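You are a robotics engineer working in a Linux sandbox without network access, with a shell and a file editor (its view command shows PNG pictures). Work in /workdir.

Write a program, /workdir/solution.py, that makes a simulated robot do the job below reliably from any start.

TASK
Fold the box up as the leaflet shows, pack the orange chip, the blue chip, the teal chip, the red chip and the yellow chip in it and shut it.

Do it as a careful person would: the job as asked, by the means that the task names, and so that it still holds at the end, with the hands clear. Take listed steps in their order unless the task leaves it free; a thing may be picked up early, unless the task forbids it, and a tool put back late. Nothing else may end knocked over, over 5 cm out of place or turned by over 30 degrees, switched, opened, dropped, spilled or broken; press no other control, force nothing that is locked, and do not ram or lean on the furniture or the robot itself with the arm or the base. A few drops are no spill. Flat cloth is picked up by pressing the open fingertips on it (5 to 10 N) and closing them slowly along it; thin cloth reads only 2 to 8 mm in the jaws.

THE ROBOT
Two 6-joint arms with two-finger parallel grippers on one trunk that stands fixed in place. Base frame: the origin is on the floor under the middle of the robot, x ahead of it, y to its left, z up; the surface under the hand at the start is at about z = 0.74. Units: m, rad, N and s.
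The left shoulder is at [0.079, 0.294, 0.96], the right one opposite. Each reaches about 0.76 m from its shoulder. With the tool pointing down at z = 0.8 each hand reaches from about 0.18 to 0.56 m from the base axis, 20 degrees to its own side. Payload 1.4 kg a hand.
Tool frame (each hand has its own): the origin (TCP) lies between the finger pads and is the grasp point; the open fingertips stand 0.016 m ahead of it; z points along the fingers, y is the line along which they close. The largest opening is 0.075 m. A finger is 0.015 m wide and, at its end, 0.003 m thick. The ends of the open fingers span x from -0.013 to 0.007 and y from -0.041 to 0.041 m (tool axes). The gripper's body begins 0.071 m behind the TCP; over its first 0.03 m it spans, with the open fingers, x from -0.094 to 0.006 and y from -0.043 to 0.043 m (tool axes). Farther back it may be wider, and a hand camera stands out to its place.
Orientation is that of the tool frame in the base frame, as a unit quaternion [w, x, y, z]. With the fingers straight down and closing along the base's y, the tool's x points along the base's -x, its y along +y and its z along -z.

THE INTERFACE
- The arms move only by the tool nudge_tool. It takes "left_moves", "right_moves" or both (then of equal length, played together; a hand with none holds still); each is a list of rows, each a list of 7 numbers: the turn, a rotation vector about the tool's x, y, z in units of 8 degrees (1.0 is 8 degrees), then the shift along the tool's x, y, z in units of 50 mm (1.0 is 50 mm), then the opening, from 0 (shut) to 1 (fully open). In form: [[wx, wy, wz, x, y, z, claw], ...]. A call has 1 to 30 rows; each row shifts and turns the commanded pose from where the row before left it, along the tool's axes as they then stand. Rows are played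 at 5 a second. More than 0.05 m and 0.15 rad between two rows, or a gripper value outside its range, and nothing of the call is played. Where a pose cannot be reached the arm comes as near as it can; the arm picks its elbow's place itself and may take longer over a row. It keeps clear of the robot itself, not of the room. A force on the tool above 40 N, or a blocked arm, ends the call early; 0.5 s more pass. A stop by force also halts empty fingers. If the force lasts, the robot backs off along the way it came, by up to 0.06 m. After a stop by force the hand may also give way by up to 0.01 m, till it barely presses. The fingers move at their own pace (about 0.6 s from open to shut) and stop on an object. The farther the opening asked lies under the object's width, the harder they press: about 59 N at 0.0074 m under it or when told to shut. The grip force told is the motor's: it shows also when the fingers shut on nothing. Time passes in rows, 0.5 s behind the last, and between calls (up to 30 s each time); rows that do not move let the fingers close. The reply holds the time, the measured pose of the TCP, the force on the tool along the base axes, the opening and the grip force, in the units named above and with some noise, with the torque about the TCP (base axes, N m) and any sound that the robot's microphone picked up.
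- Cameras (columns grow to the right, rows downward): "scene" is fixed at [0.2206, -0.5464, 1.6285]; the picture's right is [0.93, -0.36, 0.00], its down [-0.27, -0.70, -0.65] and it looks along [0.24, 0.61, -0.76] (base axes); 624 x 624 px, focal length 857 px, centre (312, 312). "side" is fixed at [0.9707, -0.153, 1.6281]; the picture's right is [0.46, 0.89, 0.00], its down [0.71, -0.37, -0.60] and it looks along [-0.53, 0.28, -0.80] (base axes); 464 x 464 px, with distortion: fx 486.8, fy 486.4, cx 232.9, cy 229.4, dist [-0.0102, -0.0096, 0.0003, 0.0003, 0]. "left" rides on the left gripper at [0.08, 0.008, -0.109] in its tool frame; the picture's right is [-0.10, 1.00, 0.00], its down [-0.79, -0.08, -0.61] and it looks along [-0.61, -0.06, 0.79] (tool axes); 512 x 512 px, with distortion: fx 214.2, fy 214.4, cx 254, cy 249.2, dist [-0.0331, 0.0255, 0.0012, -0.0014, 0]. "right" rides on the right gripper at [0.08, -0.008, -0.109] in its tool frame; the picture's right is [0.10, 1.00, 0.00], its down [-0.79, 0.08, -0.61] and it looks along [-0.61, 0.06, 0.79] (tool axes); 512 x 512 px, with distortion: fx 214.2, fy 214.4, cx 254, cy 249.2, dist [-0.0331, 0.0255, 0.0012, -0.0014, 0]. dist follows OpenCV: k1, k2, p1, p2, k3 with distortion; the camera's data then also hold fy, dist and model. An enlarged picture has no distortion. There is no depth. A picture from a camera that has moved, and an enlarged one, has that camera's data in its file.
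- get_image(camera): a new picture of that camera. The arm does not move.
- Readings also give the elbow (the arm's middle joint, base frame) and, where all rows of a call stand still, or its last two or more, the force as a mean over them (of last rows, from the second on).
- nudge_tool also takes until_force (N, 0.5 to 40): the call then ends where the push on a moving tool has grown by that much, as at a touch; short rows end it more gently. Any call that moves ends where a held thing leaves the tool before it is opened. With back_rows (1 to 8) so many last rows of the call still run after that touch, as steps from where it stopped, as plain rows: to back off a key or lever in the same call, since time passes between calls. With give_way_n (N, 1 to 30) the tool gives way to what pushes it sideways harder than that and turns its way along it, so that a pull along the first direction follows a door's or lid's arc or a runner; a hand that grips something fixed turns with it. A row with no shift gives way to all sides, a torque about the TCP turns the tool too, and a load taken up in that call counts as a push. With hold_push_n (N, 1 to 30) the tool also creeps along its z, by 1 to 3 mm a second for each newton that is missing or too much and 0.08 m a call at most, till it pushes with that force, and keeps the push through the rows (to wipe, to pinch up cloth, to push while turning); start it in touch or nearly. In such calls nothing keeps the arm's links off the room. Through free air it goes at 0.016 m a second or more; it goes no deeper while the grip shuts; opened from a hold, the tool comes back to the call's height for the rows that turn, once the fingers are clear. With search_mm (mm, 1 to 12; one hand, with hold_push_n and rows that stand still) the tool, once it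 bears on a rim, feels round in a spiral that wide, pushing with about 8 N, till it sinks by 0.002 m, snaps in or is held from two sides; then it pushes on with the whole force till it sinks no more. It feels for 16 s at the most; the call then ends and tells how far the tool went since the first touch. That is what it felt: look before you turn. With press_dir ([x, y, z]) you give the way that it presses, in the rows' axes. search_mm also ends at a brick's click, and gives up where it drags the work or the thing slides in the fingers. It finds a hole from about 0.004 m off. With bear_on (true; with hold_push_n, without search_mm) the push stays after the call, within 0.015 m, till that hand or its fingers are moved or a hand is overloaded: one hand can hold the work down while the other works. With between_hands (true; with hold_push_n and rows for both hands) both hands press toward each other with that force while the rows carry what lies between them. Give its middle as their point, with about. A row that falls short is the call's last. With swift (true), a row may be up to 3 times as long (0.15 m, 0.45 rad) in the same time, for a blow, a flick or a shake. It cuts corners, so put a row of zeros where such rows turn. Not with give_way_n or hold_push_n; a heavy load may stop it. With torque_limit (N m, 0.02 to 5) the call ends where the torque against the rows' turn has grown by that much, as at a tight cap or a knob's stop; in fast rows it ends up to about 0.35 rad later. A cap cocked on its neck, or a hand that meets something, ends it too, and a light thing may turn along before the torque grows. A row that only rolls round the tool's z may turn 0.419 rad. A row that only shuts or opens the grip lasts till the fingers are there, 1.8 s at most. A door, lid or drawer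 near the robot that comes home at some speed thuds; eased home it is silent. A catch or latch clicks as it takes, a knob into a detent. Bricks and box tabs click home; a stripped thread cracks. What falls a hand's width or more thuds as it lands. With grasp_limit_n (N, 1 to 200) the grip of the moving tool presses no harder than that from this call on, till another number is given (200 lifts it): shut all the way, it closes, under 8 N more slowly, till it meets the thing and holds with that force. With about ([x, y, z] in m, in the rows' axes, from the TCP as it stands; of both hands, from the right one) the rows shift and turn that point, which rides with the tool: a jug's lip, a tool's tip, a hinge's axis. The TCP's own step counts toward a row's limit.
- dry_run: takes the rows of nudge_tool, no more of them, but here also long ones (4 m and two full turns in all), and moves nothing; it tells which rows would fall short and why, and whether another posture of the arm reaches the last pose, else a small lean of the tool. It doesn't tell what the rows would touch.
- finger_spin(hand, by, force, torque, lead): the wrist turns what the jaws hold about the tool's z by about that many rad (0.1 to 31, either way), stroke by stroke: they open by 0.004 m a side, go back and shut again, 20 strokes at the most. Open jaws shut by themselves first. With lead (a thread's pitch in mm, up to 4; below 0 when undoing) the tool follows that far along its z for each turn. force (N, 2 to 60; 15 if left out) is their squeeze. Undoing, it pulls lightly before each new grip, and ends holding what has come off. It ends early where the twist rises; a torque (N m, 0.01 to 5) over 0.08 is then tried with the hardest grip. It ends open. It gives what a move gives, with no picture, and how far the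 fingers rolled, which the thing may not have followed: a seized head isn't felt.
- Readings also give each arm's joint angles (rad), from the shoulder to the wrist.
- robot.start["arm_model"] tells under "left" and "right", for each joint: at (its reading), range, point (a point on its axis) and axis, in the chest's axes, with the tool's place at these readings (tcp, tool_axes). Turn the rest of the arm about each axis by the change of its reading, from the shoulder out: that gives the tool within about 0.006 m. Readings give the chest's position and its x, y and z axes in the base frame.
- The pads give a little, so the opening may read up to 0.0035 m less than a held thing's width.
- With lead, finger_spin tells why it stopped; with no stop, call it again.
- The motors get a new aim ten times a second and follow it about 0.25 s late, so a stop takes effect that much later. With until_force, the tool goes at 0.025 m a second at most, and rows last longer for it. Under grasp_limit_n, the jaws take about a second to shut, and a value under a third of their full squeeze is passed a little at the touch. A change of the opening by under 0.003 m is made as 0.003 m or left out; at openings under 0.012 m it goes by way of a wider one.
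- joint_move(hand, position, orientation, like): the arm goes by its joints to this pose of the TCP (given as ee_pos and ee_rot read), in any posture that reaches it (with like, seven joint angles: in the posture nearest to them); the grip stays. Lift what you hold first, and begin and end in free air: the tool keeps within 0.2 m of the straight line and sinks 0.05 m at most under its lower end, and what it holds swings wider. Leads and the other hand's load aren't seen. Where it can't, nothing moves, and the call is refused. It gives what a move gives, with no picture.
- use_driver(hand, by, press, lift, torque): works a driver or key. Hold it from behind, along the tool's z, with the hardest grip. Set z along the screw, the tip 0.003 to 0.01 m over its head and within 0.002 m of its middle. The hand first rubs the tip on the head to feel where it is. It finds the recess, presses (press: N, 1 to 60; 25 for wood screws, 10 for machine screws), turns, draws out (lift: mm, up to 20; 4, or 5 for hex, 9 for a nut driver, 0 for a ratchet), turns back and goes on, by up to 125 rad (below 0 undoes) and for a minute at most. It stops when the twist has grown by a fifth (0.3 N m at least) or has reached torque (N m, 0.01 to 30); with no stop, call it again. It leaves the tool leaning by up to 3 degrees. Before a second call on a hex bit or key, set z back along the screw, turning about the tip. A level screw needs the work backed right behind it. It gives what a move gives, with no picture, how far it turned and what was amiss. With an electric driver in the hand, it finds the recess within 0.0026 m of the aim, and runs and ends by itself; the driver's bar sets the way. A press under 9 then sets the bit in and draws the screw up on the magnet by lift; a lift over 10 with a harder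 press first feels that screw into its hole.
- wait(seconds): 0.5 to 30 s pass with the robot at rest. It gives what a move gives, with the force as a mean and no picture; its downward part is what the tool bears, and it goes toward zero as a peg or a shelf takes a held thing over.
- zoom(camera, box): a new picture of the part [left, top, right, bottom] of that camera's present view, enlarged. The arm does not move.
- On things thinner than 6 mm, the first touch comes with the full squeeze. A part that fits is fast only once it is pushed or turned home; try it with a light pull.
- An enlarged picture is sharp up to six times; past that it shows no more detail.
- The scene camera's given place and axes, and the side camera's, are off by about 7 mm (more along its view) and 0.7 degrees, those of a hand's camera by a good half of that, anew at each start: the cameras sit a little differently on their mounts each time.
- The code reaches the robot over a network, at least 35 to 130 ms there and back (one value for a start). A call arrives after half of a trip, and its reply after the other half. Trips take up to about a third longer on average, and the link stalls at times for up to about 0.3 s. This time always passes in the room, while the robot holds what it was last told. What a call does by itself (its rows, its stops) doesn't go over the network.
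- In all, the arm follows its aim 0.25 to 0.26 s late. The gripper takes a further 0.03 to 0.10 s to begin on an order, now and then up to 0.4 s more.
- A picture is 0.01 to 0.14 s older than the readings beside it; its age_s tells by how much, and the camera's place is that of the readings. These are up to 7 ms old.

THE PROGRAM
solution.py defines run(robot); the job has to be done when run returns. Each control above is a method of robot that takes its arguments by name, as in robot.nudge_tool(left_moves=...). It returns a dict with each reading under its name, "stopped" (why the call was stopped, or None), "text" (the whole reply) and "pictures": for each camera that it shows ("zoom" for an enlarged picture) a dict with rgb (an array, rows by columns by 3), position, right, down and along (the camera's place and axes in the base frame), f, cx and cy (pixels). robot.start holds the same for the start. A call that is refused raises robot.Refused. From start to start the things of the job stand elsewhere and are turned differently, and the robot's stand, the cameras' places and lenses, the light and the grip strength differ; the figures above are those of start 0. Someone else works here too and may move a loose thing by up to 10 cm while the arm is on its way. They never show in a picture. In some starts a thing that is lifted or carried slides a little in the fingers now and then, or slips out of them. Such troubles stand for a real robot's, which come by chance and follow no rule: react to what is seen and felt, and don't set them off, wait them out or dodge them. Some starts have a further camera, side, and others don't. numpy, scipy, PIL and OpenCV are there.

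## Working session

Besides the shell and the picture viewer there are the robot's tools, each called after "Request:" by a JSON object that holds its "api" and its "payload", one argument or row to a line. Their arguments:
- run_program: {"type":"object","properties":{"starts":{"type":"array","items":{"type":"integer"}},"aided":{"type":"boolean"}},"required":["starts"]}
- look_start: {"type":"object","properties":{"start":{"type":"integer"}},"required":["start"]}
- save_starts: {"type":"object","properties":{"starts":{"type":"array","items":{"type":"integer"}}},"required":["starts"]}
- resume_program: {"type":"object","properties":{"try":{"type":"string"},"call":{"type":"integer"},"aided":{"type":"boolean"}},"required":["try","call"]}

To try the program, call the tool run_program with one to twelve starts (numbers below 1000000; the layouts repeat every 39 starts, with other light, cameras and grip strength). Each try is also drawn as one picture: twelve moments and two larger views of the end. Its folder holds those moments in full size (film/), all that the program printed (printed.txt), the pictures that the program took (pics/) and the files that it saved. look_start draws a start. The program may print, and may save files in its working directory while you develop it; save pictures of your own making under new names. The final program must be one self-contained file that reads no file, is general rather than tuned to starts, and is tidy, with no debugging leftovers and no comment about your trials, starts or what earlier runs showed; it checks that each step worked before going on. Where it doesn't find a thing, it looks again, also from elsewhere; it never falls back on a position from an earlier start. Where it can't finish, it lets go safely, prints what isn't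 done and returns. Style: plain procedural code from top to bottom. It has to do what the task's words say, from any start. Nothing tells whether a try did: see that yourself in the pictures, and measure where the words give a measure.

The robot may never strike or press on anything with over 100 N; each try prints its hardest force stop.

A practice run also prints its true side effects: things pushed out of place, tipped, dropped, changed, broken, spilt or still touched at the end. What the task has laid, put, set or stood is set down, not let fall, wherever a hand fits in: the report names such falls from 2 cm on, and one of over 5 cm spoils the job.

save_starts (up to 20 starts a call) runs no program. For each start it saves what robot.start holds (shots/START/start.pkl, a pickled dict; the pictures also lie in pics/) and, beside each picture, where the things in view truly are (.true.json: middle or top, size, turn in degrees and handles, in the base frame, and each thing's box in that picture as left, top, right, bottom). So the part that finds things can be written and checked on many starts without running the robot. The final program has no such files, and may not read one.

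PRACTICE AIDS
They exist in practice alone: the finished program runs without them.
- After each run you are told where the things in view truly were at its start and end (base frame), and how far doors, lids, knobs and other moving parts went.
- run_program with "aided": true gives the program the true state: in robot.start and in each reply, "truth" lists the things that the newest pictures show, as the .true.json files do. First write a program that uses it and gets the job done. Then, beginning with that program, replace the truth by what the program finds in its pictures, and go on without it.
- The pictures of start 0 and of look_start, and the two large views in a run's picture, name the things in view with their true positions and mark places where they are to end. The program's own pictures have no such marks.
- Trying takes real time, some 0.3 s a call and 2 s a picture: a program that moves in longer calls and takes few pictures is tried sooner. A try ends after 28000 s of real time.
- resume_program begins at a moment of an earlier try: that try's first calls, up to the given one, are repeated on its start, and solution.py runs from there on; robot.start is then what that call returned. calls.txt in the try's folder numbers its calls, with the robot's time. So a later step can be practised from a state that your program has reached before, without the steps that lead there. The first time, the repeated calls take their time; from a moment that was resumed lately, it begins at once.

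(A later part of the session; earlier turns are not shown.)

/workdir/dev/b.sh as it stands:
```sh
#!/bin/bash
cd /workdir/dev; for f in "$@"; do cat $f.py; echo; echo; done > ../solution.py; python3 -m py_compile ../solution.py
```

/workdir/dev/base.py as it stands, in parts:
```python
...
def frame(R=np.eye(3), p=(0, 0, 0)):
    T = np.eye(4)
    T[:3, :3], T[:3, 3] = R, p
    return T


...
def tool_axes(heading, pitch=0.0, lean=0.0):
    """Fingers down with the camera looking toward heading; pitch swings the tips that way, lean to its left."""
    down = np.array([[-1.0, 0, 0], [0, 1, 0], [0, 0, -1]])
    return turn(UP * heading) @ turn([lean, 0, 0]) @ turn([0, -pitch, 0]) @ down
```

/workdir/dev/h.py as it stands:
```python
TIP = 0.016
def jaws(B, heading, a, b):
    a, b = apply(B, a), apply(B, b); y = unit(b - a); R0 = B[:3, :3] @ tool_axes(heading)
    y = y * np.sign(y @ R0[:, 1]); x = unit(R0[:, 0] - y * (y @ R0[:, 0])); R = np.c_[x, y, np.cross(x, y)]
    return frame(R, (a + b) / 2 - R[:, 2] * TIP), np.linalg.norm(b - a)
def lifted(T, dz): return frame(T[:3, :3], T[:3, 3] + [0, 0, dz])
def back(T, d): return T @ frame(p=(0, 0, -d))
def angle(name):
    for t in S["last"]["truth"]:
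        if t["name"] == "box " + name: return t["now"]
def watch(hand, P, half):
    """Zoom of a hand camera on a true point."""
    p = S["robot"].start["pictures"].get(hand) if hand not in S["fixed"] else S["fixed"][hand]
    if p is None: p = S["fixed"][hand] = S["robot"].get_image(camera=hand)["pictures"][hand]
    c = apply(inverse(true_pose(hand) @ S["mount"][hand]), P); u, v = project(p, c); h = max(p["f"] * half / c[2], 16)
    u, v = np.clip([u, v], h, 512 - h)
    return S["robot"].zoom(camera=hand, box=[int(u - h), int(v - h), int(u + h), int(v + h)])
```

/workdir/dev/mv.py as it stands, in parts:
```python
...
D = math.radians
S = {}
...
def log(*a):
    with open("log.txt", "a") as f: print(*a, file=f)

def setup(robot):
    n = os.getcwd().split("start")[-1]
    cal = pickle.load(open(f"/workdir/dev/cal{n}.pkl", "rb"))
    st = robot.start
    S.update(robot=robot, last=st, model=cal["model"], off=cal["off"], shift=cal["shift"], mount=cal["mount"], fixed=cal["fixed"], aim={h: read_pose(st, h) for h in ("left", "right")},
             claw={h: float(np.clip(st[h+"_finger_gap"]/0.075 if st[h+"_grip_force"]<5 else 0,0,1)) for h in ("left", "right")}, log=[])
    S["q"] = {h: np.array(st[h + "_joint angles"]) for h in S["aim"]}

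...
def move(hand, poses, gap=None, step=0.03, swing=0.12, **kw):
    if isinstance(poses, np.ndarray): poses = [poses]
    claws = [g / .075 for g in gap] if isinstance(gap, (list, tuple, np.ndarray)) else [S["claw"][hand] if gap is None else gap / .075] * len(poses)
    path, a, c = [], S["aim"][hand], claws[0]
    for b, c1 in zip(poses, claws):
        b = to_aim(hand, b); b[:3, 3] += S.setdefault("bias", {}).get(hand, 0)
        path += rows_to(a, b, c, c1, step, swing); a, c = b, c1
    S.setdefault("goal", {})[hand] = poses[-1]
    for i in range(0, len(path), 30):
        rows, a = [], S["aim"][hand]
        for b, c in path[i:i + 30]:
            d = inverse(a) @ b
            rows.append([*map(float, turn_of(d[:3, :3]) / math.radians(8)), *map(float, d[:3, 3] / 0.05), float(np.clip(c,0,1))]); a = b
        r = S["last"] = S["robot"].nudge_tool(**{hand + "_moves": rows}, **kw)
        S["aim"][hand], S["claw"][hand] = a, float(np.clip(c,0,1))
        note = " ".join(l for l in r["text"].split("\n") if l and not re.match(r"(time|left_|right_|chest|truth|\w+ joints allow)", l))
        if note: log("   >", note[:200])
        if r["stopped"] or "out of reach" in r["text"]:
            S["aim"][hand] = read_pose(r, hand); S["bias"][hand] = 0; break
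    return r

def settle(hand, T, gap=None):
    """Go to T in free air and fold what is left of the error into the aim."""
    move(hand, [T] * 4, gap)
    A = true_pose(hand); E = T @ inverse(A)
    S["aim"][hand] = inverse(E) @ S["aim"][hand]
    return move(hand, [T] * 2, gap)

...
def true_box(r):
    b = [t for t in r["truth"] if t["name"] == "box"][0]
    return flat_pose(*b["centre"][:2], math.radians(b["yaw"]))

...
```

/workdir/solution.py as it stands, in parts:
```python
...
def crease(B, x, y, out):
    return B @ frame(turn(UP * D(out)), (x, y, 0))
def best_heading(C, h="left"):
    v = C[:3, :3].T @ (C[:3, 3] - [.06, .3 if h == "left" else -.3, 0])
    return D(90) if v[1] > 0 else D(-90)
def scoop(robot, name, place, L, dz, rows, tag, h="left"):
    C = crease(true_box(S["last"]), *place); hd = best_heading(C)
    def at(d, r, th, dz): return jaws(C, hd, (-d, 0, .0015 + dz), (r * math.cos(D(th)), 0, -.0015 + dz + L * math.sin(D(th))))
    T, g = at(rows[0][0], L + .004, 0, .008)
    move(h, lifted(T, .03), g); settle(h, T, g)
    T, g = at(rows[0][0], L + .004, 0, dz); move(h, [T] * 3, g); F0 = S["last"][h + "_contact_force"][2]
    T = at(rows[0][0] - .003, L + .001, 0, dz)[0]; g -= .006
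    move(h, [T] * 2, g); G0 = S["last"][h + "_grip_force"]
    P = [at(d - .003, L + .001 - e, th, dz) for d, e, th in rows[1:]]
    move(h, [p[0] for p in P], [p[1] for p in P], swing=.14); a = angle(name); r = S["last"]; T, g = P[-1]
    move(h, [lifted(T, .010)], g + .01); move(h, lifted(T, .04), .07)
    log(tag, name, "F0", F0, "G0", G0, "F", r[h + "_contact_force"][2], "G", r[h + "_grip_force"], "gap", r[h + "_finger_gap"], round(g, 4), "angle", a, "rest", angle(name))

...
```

Request:
{"api": "run_program", "payload": {
  "starts": [12],
  "aided": true
}}

```text
start 12: the program ran to its end; ended at 117 s after 82 calls; force stops 1, the hardest at 40 N; side effects: none; picture: runs/016_start12/film.png
truly, at the start (base frame, m): box middle [0.392, 0.09, 0.741], turned 3.0 degrees; orange chip middle [0.257, -0.189, 0.757], turned -89.0 degrees; box inside top [0.392, 0.092, 0.743], turned 3.0 degrees; blue chip middle [0.297, -0.281, 0.757], turned -94.0 degrees; teal chip middle [0.345, -0.193, 0.757], turned -92.0 degrees; red chip middle [0.385, -0.284, 0.757], turned -88.0 degrees; yellow chip middle [0.433, -0.196, 0.757], turned -95.0 degrees; chip board middle [0.343, -0.238, 0.744], turned -92.0 degrees; box left front ear middle [0.278, -0.011, 0.741], turned to -0.0 degrees (shut 90.0, open 0.0); box left side middle [0.273, 0.083, 0.741], turned to 0.0 degrees (shut 90.0, open 0.0); box front wall middle [0.397, -0.002, 0.741], turned to -0.0 degrees (shut 90.0, open 0.0); box wall top middle [0.398, -0.028, 0.741], turned to -0.0 degrees (shut 90.0, open 0.0); box inner wall middle [0.4, -0.053, 0.741], turned to 0.0 degrees (shut 90.0, open 0.0); box left back ear middle [0.268, 0.174, 0.741], turned to 0.0 degrees (shut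 90.0, open 0.0); yellow cloth middle [0.461, -0.409, 0.757], its own corners [[0.449, -0.427, 0.754], [0.337, -0.405, 0.749], [0.501, -0.349, 0.741], [0.576, -0.455, 0.741]], 28% lying open; box back wall middle [0.386, 0.182, 0.741], turned to -0.0 degrees (shut 90.0, open 0.0)
truly, at the end (base frame, m): box middle [0.393, 0.088, 0.742], turned 2.0 degrees; orange chip middle [0.257, -0.189, 0.757], turned -89.0 degrees; box inside top [0.392, 0.09, 0.743], turned 2.0 degrees; blue chip middle [0.297, -0.281, 0.757], turned -94.0 degrees; teal chip middle [0.345, -0.193, 0.757], turned -92.0 degrees; red chip middle [0.385, -0.284, 0.757], turned -88.0 degrees; yellow chip middle [0.433, -0.196, 0.757], turned -95.0 degrees; box lid flap middle [0.384, 0.348, 0.742], turned to 2.8 degrees (shut 90.0, open 0.0); box lid middle [0.386, 0.266, 0.741], turned to -0.0 degrees (shut 90.0, open 0.0); box left lid wing middle [0.278, 0.265, 0.743], turned to 4.3 degrees (shut 90.0, open 0.0); box right lid wing middle [0.495, 0.273, 0.742], turned to 0.6 degrees (shut 90.0, open 0.0); box back wall middle [0.389, 0.18, 0.741], turned to 0.0 degrees (shut 90.0, open 0.0); box left back ear middle [0.271, 0.175, 0.742], turned to 0.2 degrees (shut 90.0, open 0.0); box right back ear middle [0.508, 0.183, 0.742], turned to 0.2 degrees (shut 90.0, open 0.0); chip board middle [0.343, -0.238, 0.744], turned -92.0 degrees; yellow cloth middle [0.461, -0.409, 0.757], its own corners [[0.449, -0.427, 0.754], [0.337, -0.405, 0.749], [0.501, -0.349, 0.741], [0.576, -0.455, 0.741]], 28% lying open
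truly, parts that move: box left front ear turns from 90 (shut) to 0 (open) degrees: -0 at the start, -0 to 0.4 on the way, 0.4 at the end; box left side turns from 90 (shut) to 0 (open) degrees: 0 at the start, 0 to 0.9 on the way, 0.2 at the end; box front wall turns from 90 (shut) to 0 (open) degrees: -0 at the start, -0.1 to 0.3 on the way, -0.1 at the end; box wall top turns from 90 (shut) to 0 (open) degrees: -0 at the start, -0 to 0.8 on the way, 0.8 at the end; box inner wall turns from 90 (shut) to 0 (open) degrees: 0 at the start, -0.3 to 0.5 on the way, -0.3 at the end; box left back ear turns from 90 (shut) to 0 (open) degrees: 0 at the start, 0 to 0.2 on the way, 0.2 at the end; box back wall turns from 90 (shut) to 0 (open) degrees: -0 at the start, -0.3 to 0.1 on the way, 0 at the end; box left lid wing turns from 90 (shut) to 0 (open) degrees: 0 at the start, 0 to 4.4 on the way, 4.3 at the end
```

```bash
cd /workdir; cat $(ls -d runs/* | tail -1)/log.txt | cut -c1-150
```

```text
0 left side F0 11.4 G0 1.5 F 9.9 G 0.0 gap 0.0498 0.0503 angle 0.9 rest 0.9
1 left side F0 12.7 G0 3.5 F 9.5 G 0.0 gap 0.0498 0.0503 angle 0.1 rest 0.1
0 right side F0 6.1 G0 6.3 F 11.4 G 0.1 gap 0.0491 0.0503 angle 0.3 rest 0.3
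1 right side F0 7.0 G0 3.2 F 13.7 G 0.1 gap 0.0496 0.0503 angle 0.4 rest 0.4
0 inner wall F0 7.2 G0 5.4 F 15.9 G 0.1 gap 0.0473 0.0469 angle 0.1 rest 0.1
1 inner wall F0 8.6 G0 5.1 F 13.7 G 0.1 gap 0.047 0.0469 angle -0.3 rest -0.3
0 left lid wing F0 23.3 G0 0.9 F 11.9 G 0.0 gap 0.0418 0.0424 angle 3.0 rest 3.0
   > stops so far: 1, the hardest at 40 N stopped in row 1 (left hand): the force on the tool passed its limit at 40 N (the readings are from after th
   > stops so far: 1, the hardest at 40 N
   > stops so far: 1, the hardest at 40 N
1 left lid wing F0 19.5 G0 0.1 F 4.8 G 0.5 gap 0.0561 0.0424 angle 3.0 rest 4.4
   > stops so far: 1, the hardest at 40 N
   > stops so far: 1, the hardest at 40 N
   > stops so far: 1, the hardest at 40 N
   > stops so far: 1, the hardest at 40 N
   > stops so far: 1, the hardest at 40 N
   > stops so far: 1, the hardest at 40 N
   > stops so far: 1, the hardest at 40 N
   > stops so far: 1, the hardest at 40 N
0 lid flap F0 9.5 G0 0.1 F 10.7 G 0.2 gap 0.0422 0.042 angle 0.6 rest 0.7
   > stops so far: 1, the hardest at 40 N
   > stops so far: 1, the hardest at 40 N
   > stops so far: 1, the hardest at 40 N
   > stops so far: 1, the hardest at 40 N
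   > stops so far: 1, the hardest at 40 N
   > stops so far: 1, the hardest at 40 N
   > stops so far: 1, the hardest at 40 N
   > stops so far: 1, the hardest at 40 N
1 lid flap F0 8.7 G0 1.2 F 10.2 G 0.0 gap 0.0409 0.042 angle 2.8 rest 2.8
```

```bash
cd /workdir; sed -i 's/(time|left_|right_|chest|truth|/(stops so|time|left_|right_|chest|truth|/' dev/mv.py
python3 - <<'EOF'
s=open('dev/e3.py').read()
open('dev/h.py','a').write(s[:s.index('def scoop')])
EOF
cat > dev/e3.py <<'EOF'
def scoop(robot, name, place, L, dz, h="left"):
    C = crease(true_box(S["last"]), *place); hd = best_heading(C); out = []
    def at(d, r, th, dz): return jaws(C, hd, (-d, 0, .0015 + dz), (r * math.cos(D(th)), 0, -.0015 + dz + L * math.sin(D(th))))
    def go(d, e, th, n=1):
        T, g = at(d, L + e, th, dz); r = move(h, [T] * n, g); out.append(f'{th}:{angle(name):.1f}/{r[h + "_grip_force"]:.0f}/{r[h + "_contact_force"][2]:.0f}'); return T, g
    for k in range(3):
        C = crease(true_box(S["last"]), *place)
        T, g = at(.020, L + .004, 0, .008)
        move(h, lifted(T, .02), g); settle(h, T, g)
        go(.020, .004, 0, 3); go(.017, .001, 0); go(.0155, -.0005, 0); go(.014, -.002, 2)
        if angle(name) < 3 or k == 0:
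            go(.014, -.002, 5); go(.014, -.002, 8); T, g = go(.018, .002, 8)
        else:
            for d, th in ((.014, 6), (.013, 12), (.011, 18), (.009, 24), (.007, 30), (.005, 36), (.003, 42), (.001, 48)): T, g = go(d, -.003, th)
            T, g = go(.006, .003, 48)
        move(h, [lifted(T, .010)], g + .01); move(h, lifted(T, .04), .07)
        log(name, *out, "rest", angle(name)); out.clear()
        if angle(name) > 15: break

def run(robot):
    setup(robot); B = true_box(robot.start)
    move("left", frame(tool_axes(D(-60)), (.33, .2, .9)))
    move("right", frame(tool_axes(0), (0.3, -0.3, 0.95)))
    scoop(robot, "left side", (-.0965, 0, 180), .045, -.007)
    scoop(robot, "right side", (.0965, 0, 0), .045, -.009)
    scoop(robot, "inner wall", (0, -.1209, -90), .0416, -.008)
    scoop(robot, "lid flap", (0, .2422, 90), .0366, -.007)
EOF
dev/b.sh base mv h e3
```

```text
(no output)
```

Request:
{"api": "run_program", "payload": {
  "starts": [12],
  "aided": true
}}

```text
start 12: the program ran to its end; ended at 175 s after 146 calls; force stops 0; side effects: none; picture: runs/017_start12/film.png
truly, at the start (base frame, m): box middle [0.392, 0.09, 0.741], turned 3.0 degrees; orange chip middle [0.257, -0.189, 0.757], turned -89.0 degrees; box inside top [0.392, 0.092, 0.743], turned 3.0 degrees; blue chip middle [0.297, -0.281, 0.757], turned -94.0 degrees; teal chip middle [0.345, -0.193, 0.757], turned -92.0 degrees; red chip middle [0.385, -0.284, 0.757], turned -88.0 degrees; yellow chip middle [0.433, -0.196, 0.757], turned -95.0 degrees; chip board middle [0.343, -0.238, 0.744], turned -92.0 degrees; box left front ear middle [0.278, -0.011, 0.741], turned to -0.0 degrees (shut 90.0, open 0.0); box left side middle [0.273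, 0.083, 0.741], turned to 0.0 degrees (shut 90.0, open 0.0); box front wall middle [0.397, -0.002, 0.741], turned to -0.0 degrees (shut 90.0, open 0.0); box wall top middle [0.398, -0.028, 0.741], turned to -0.0 degrees (shut 90.0, open 0.0); box inner wall middle [0.4, -0.053, 0.741], turned to 0.0 degrees (shut 90.0, open 0.0); box left back ear middle [0.268, 0.174, 0.741], turned to 0.0 degrees (shut 90.0, open 0.0); yellow cloth middle [0.461, -0.409, 0.757], its own corners [[0.449, -0.427, 0.754], [0.337, -0.405, 0.749], [0.501, -0.349, 0.741], [0.576, -0.455, 0.741]], 28% lying open; box back wall middle [0.386, 0.182, 0.741], turned to -0.0 degrees (shut 90.0, open 0.0)
truly, at the end (base frame, m): box middle [0.382, 0.097, 0.742], turned 3.0 degrees; orange chip middle [0.257, -0.189, 0.757], turned -89.0 degrees; box inside top [0.381, 0.099, 0.743], turned 3.0 degrees; blue chip middle [0.297, -0.281, 0.757], turned -94.0 degrees; teal chip middle [0.345, -0.193, 0.757], turned -92.0 degrees; red chip middle [0.385, -0.284, 0.757], turned -88.0 degrees; yellow chip middle [0.433, -0.196, 0.757], turned -95.0 degrees; box lid flap middle [0.367, 0.357, 0.742], turned to 0.4 degrees (shut 90.0, open 0.0); box lid middle [0.371, 0.275, 0.742], turned to 0.1 degrees (shut 90.0, open 0.0); box left lid wing middle [0.263, 0.271, 0.742], turned to 0.2 degrees (shut 90.0, open 0.0); box right lid wing middle [0.48, 0.284, 0.742], turned to 0.1 degrees (shut 90.0, open 0.0); box back wall middle [0.376, 0.189, 0.742], turned to -0.1 degrees (shut 90.0, open 0.0); box left back ear middle [0.258, 0.181, 0.742], turned to 0.2 degrees (shut 90.0, open 0.0); box right back ear middle [0.495, 0.195, 0.742], turned to 0.2 degrees (shut 90.0, open 0.0); chip board middle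 [0.343, -0.238, 0.744], turned -92.0 degrees; yellow cloth middle [0.461, -0.409, 0.757], its own corners [[0.449, -0.427, 0.754], [0.337, -0.405, 0.749], [0.501, -0.349, 0.741], [0.576, -0.455, 0.741]], 28% lying open
truly, parts that move: box left front ear turns from 90 (shut) to 0 (open) degrees: -0 at the start, -0 to 0.4 on the way, 0.3 at the end; box left side turns from 90 (shut) to 0 (open) degrees: 0 at the start, 0 to 7.9 on the way, 0.3 at the end; box front wall turns from 90 (shut) to 0 (open) degrees: -0 at the start, -0.1 to 0.5 on the way, -0 at the end; box wall top turns from 90 (shut) to 0 (open) degrees: -0 at the start, -0 to 4.3 on the way, 1.4 at the end; box inner wall turns from 90 (shut) to 0 (open) degrees: 0 at the start, -0.3 to 3.6 on the way, 0.9 at the end; box left back ear turns from 90 (shut) to 0 (open) degrees: 0 at the start, 0 to 0.2 on the way, 0.2 at the end; box back wall turns from 90 (shut) to 0 (open) degrees: -0 at the start, -0.2 to 0.1 on the way, -0.1 at the end; box left lid wing turns from 90 (shut) to 0 (open) degrees: 0 at the start, 0 to 0.2 on the way, 0.2 at the end
```

```bash
cd /workdir; cat $(ls -d runs/* | tail -1)/log.txt | cut -c1-250
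```

```text
left side 0:0.0/0/20 0:0.1/2/18 0:-0.0/4/18 2:1.0/13/17 5:4.0/13/18 8:7.0/12/15 8:0.3/0/16 rest 0.3
left side 0:0.3/0/22 0:0.4/2/23 0:0.2/4/23 2:1.0/9/19 5:4.4/9/19 8:7.9/9/18 8:0.3/0/21 rest 0.3
left side 0:0.3/0/21 0:0.3/1/21 0:0.2/3/22 2:1.1/10/18 5:4.2/10/19 8:7.0/9/18 8:0.4/0/19 rest 0.4
right side 0:0.1/0/12 0:0.1/5/10 0:0.5/6/10 2:2.4/5/13 5:5.2/5/14 8:8.3/4/14 8:0.1/0/12 rest 0.1
right side 0:0.1/0/14 0:-0.0/3/11 0:0.3/7/13 2:2.2/6/15 5:5.2/6/16 8:8.0/5/15 8:0.2/0/14 rest 0.2
right side 0:0.2/0/12 0:0.4/7/11 0:0.7/2/10 2:1.9/6/14 5:5.1/6/15 8:8.1/6/14 8:0.2/0/14 rest 0.2
inner wall 0:-0.0/0/11 0:-0.3/9/11 0:-0.2/6/10 2:0.5/7/12 5:1.8/7/13 8:3.1/7/13 8:1.0/0/12 rest 1.0
inner wall 0:0.6/0/11 0:0.5/8/13 0:0.5/6/10 2:0.8/6/12 5:2.2/6/13 8:3.6/5/14 8:0.9/0/12 rest 0.9
inner wall 0:0.9/0/12 0:0.9/9/12 0:0.7/5/10 2:1.0/8/14 5:2.1/8/15 8:3.6/7/13 8:0.9/0/12 rest 0.9
lid flap 0:0.0/0/17 0:0.1/4/17 0:0.1/3/15 2:0.8/9/15 5:4.0/9/16 8:7.4/8/17 8:0.6/0/16 rest 0.6
lid flap 0:0.6/0/17 0:0.5/2/16 0:0.5/2/15 2:1.1/7/17 5:4.4/7/17 8:7.6/7/16 8:0.6/0/19 rest 0.6
lid flap 0:0.6/0/15 0:0.7/3/14 0:0.6/1/15 2:1.5/6/14 5:4.0/6/14 8:7.5/6/13 8:0.4/0/15 rest 0.4
```

```bash
cd /workdir; cat > dev/e3.py <<'EOF'
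def scoop(robot, name, place, L, dz, d0, h="left"):
    out = []
    def at(d, r, th, dz): return jaws(C, hd, (-d, 0, .0015 + dz), (r * math.cos(D(th)), 0, -.0015 + dz + r * math.sin(D(th))))
    def go(d, e, th, n=1, gap=None):
        T, g = at(d, L + e, th, dz); r = move(h, [T] * n, gap or g); out.append(f'{th}:{angle(name):.0f}/{r[h + "_grip_force"]:.0f}/{r[h + "_contact_force"][2]:.0f}'); return T, gap or g
    for k in range(2):
        C = crease(true_box(S["last"]), *place); hd = best_heading(C)
        T, g = at(d0 + .006, L + .004, 0, .008)
        move(h, lifted(T, .02), g); settle(h, T, g)
        go(d0 + .006, .004, 0, 3); go(d0 + .003, .001, 0); go(d0 + .0015, -.0005, 0); T, g = go(d0, -.002, 2)
        for th in (6, 11, 16, 21, 26, 31, 36, 41):
            if 1 < S["last"][h + "_grip_force"] < 3.5: g -= .003; out.append("c")
            T, g = go(d0, -.001, th, gap=g)
        move(h, [lifted(T, .010)], g + .01); move(h, lifted(T, .04), .07)
        log(name, *out, "rest", angle(name)); out.clear()
        if angle(name) > 15: break

def run(robot):
    setup(robot); B = true_box(robot.start)
    move("left", frame(tool_axes(D(-60)), (.33, .2, .9)))
    move("right", frame(tool_axes(0), (0.3, -0.3, 0.95)))
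    scoop(robot, "left side", (-.0965, 0, 180), .045, -.007, .003)
    scoop(robot, "right side", (.0965, 0, 0), .045, -.010, .003)
    scoop(robot, "inner wall", (0, -.1209, -90), .0416, -.009, .000)
    scoop(robot, "lid flap", (0, .2422, 90), .0366, -.007, .003)
    scoop(robot, "left lid wing", (-.0923, .19, 180), .037, -.005, .003)
    scoop(robot, "right lid wing", (.0923, .19, 0), .037, -.009, .003)
EOF
dev/b.sh base mv h e3
```

```text
(no output)
```

Request:
{"api": "run_program", "payload": {
  "starts": [12],
  "aided": true
}}

```text
start 12: the program ran to its end; ended at 252 s after 206 calls; force stops 51, the hardest at 72 N; side effects: sample box back is still touched; picture: runs/018_start12/film.png
truly, at the start (base frame, m): box middle [0.392, 0.09, 0.741], turned 3.0 degrees; orange chip middle [0.257, -0.189, 0.757], turned -89.0 degrees; box inside top [0.392, 0.092, 0.743], turned 3.0 degrees; blue chip middle [0.297, -0.281, 0.757], turned -94.0 degrees; teal chip middle [0.345, -0.193, 0.757], turned -92.0 degrees; red chip middle [0.385, -0.284, 0.757], turned -88.0 degrees; yellow chip middle [0.433, -0.196, 0.757], turned -95.0 degrees; chip board middle [0.343, -0.238, 0.744], turned -92.0 degrees; box left front ear middle [0.278, -0.011, 0.741], turned to -0.0 degrees (shut 90.0, open 0.0); box left side middle [0.273, 0.083, 0.741], turned to 0.0 degrees (shut 90.0, open 0.0); box front wall middle [0.397, -0.002, 0.741], turned to -0.0 degrees (shut 90.0, open 0.0); box wall top middle [0.398, -0.028, 0.741], turned to -0.0 degrees (shut 90.0, open 0.0); box inner wall middle [0.4, -0.053, 0.741], turned to 0.0 degrees (shut 90.0, open 0.0); box left back ear middle [0.268, 0.174, 0.741], turned to 0.0 degrees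 (shut 90.0, open 0.0); yellow cloth middle [0.461, -0.409, 0.757], its own corners [[0.449, -0.427, 0.754], [0.337, -0.405, 0.749], [0.501, -0.349, 0.741], [0.576, -0.455, 0.741]], 28% lying open; box back wall middle [0.386, 0.182, 0.741], turned to -0.0 degrees (shut 90.0, open 0.0)
truly, at the end (base frame, m): box middle [0.275, 0.116, 0.742], turned 31.0 degrees; orange chip middle [0.257, -0.189, 0.757], turned -89.0 degrees; box inside top [0.275, 0.117, 0.743], turned 31.0 degrees; blue chip middle [0.297, -0.281, 0.757], turned -94.0 degrees; teal chip middle [0.345, -0.193, 0.757], turned -92.0 degrees; red chip middle [0.385, -0.284, 0.757], turned -88.0 degrees; yellow chip middle [0.433, -0.196, 0.757], turned -95.0 degrees; box right lid wing middle [0.274, 0.327, 0.742], turned to 1.3 degrees (shut 90.0, open 0.0); box lid flap middle [0.14, 0.338, 0.742], turned to 0.4 degrees (shut 90.0, open 0.0); box lid middle [0.183, 0.268, 0.742], turned to 0.1 degrees (shut 90.0, open 0.0); box right back ear middle [0.33, 0.255, 0.742], turned to 0.2 degrees (shut 90.0, open 0.0); box back wall middle [0.228, 0.194, 0.742], turned to -0.1 degrees (shut 90.0, open 0.0); box left lid wing middle [0.088, 0.214, 0.742], turned to 0.5 degrees (shut 90.0, open 0.0); chip board middle [0.343, -0.238, 0.744], turned -92.0 degrees; box right side middle [0.377, 0.177, 0.742], turned to 0.7 degrees (shut 90.0, open 0.0); box left back ear middle [0.127, 0.132, 0.748], turned to 0.0 degrees (shut 90.0, open 0.0)
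truly, parts that move: box left front ear turns from 90 (shut) to 0 (open) degrees: -0 at the start, -0.1 to -0 on the way, -0 at the end; box left side turns from 90 (shut) to 0 (open) degrees: 0 at the start, 0 to 41.2 on the way, 15.6 at the end; box front wall turns from 90 (shut) to 0 (open) degrees: -0 at the start, -0.4 to 1.3 on the way, 1.1 at the end; box wall top turns from 90 (shut) to 0 (open) degrees: -0 at the start, -1.2 to -0 on the way, -0.8 at the end; box inner wall turns from 90 (shut) to 0 (open) degrees: 0 at the start, 0 to 1.5 on the way, 0.7 at the end; box left back ear turns from 90 (shut) to 0 (open) degrees: 0 at the start, 0 to 0.3 on the way, 0 at the end; box back wall turns from 90 (shut) to 0 (open) degrees: -0 at the start, -0.4 to 0.1 on the way, -0.1 at the end; box left lid wing turns from 90 (shut) to 0 (open) degrees: 0 at the start, 0 to 0.5 on the way, 0.5 at the end
```

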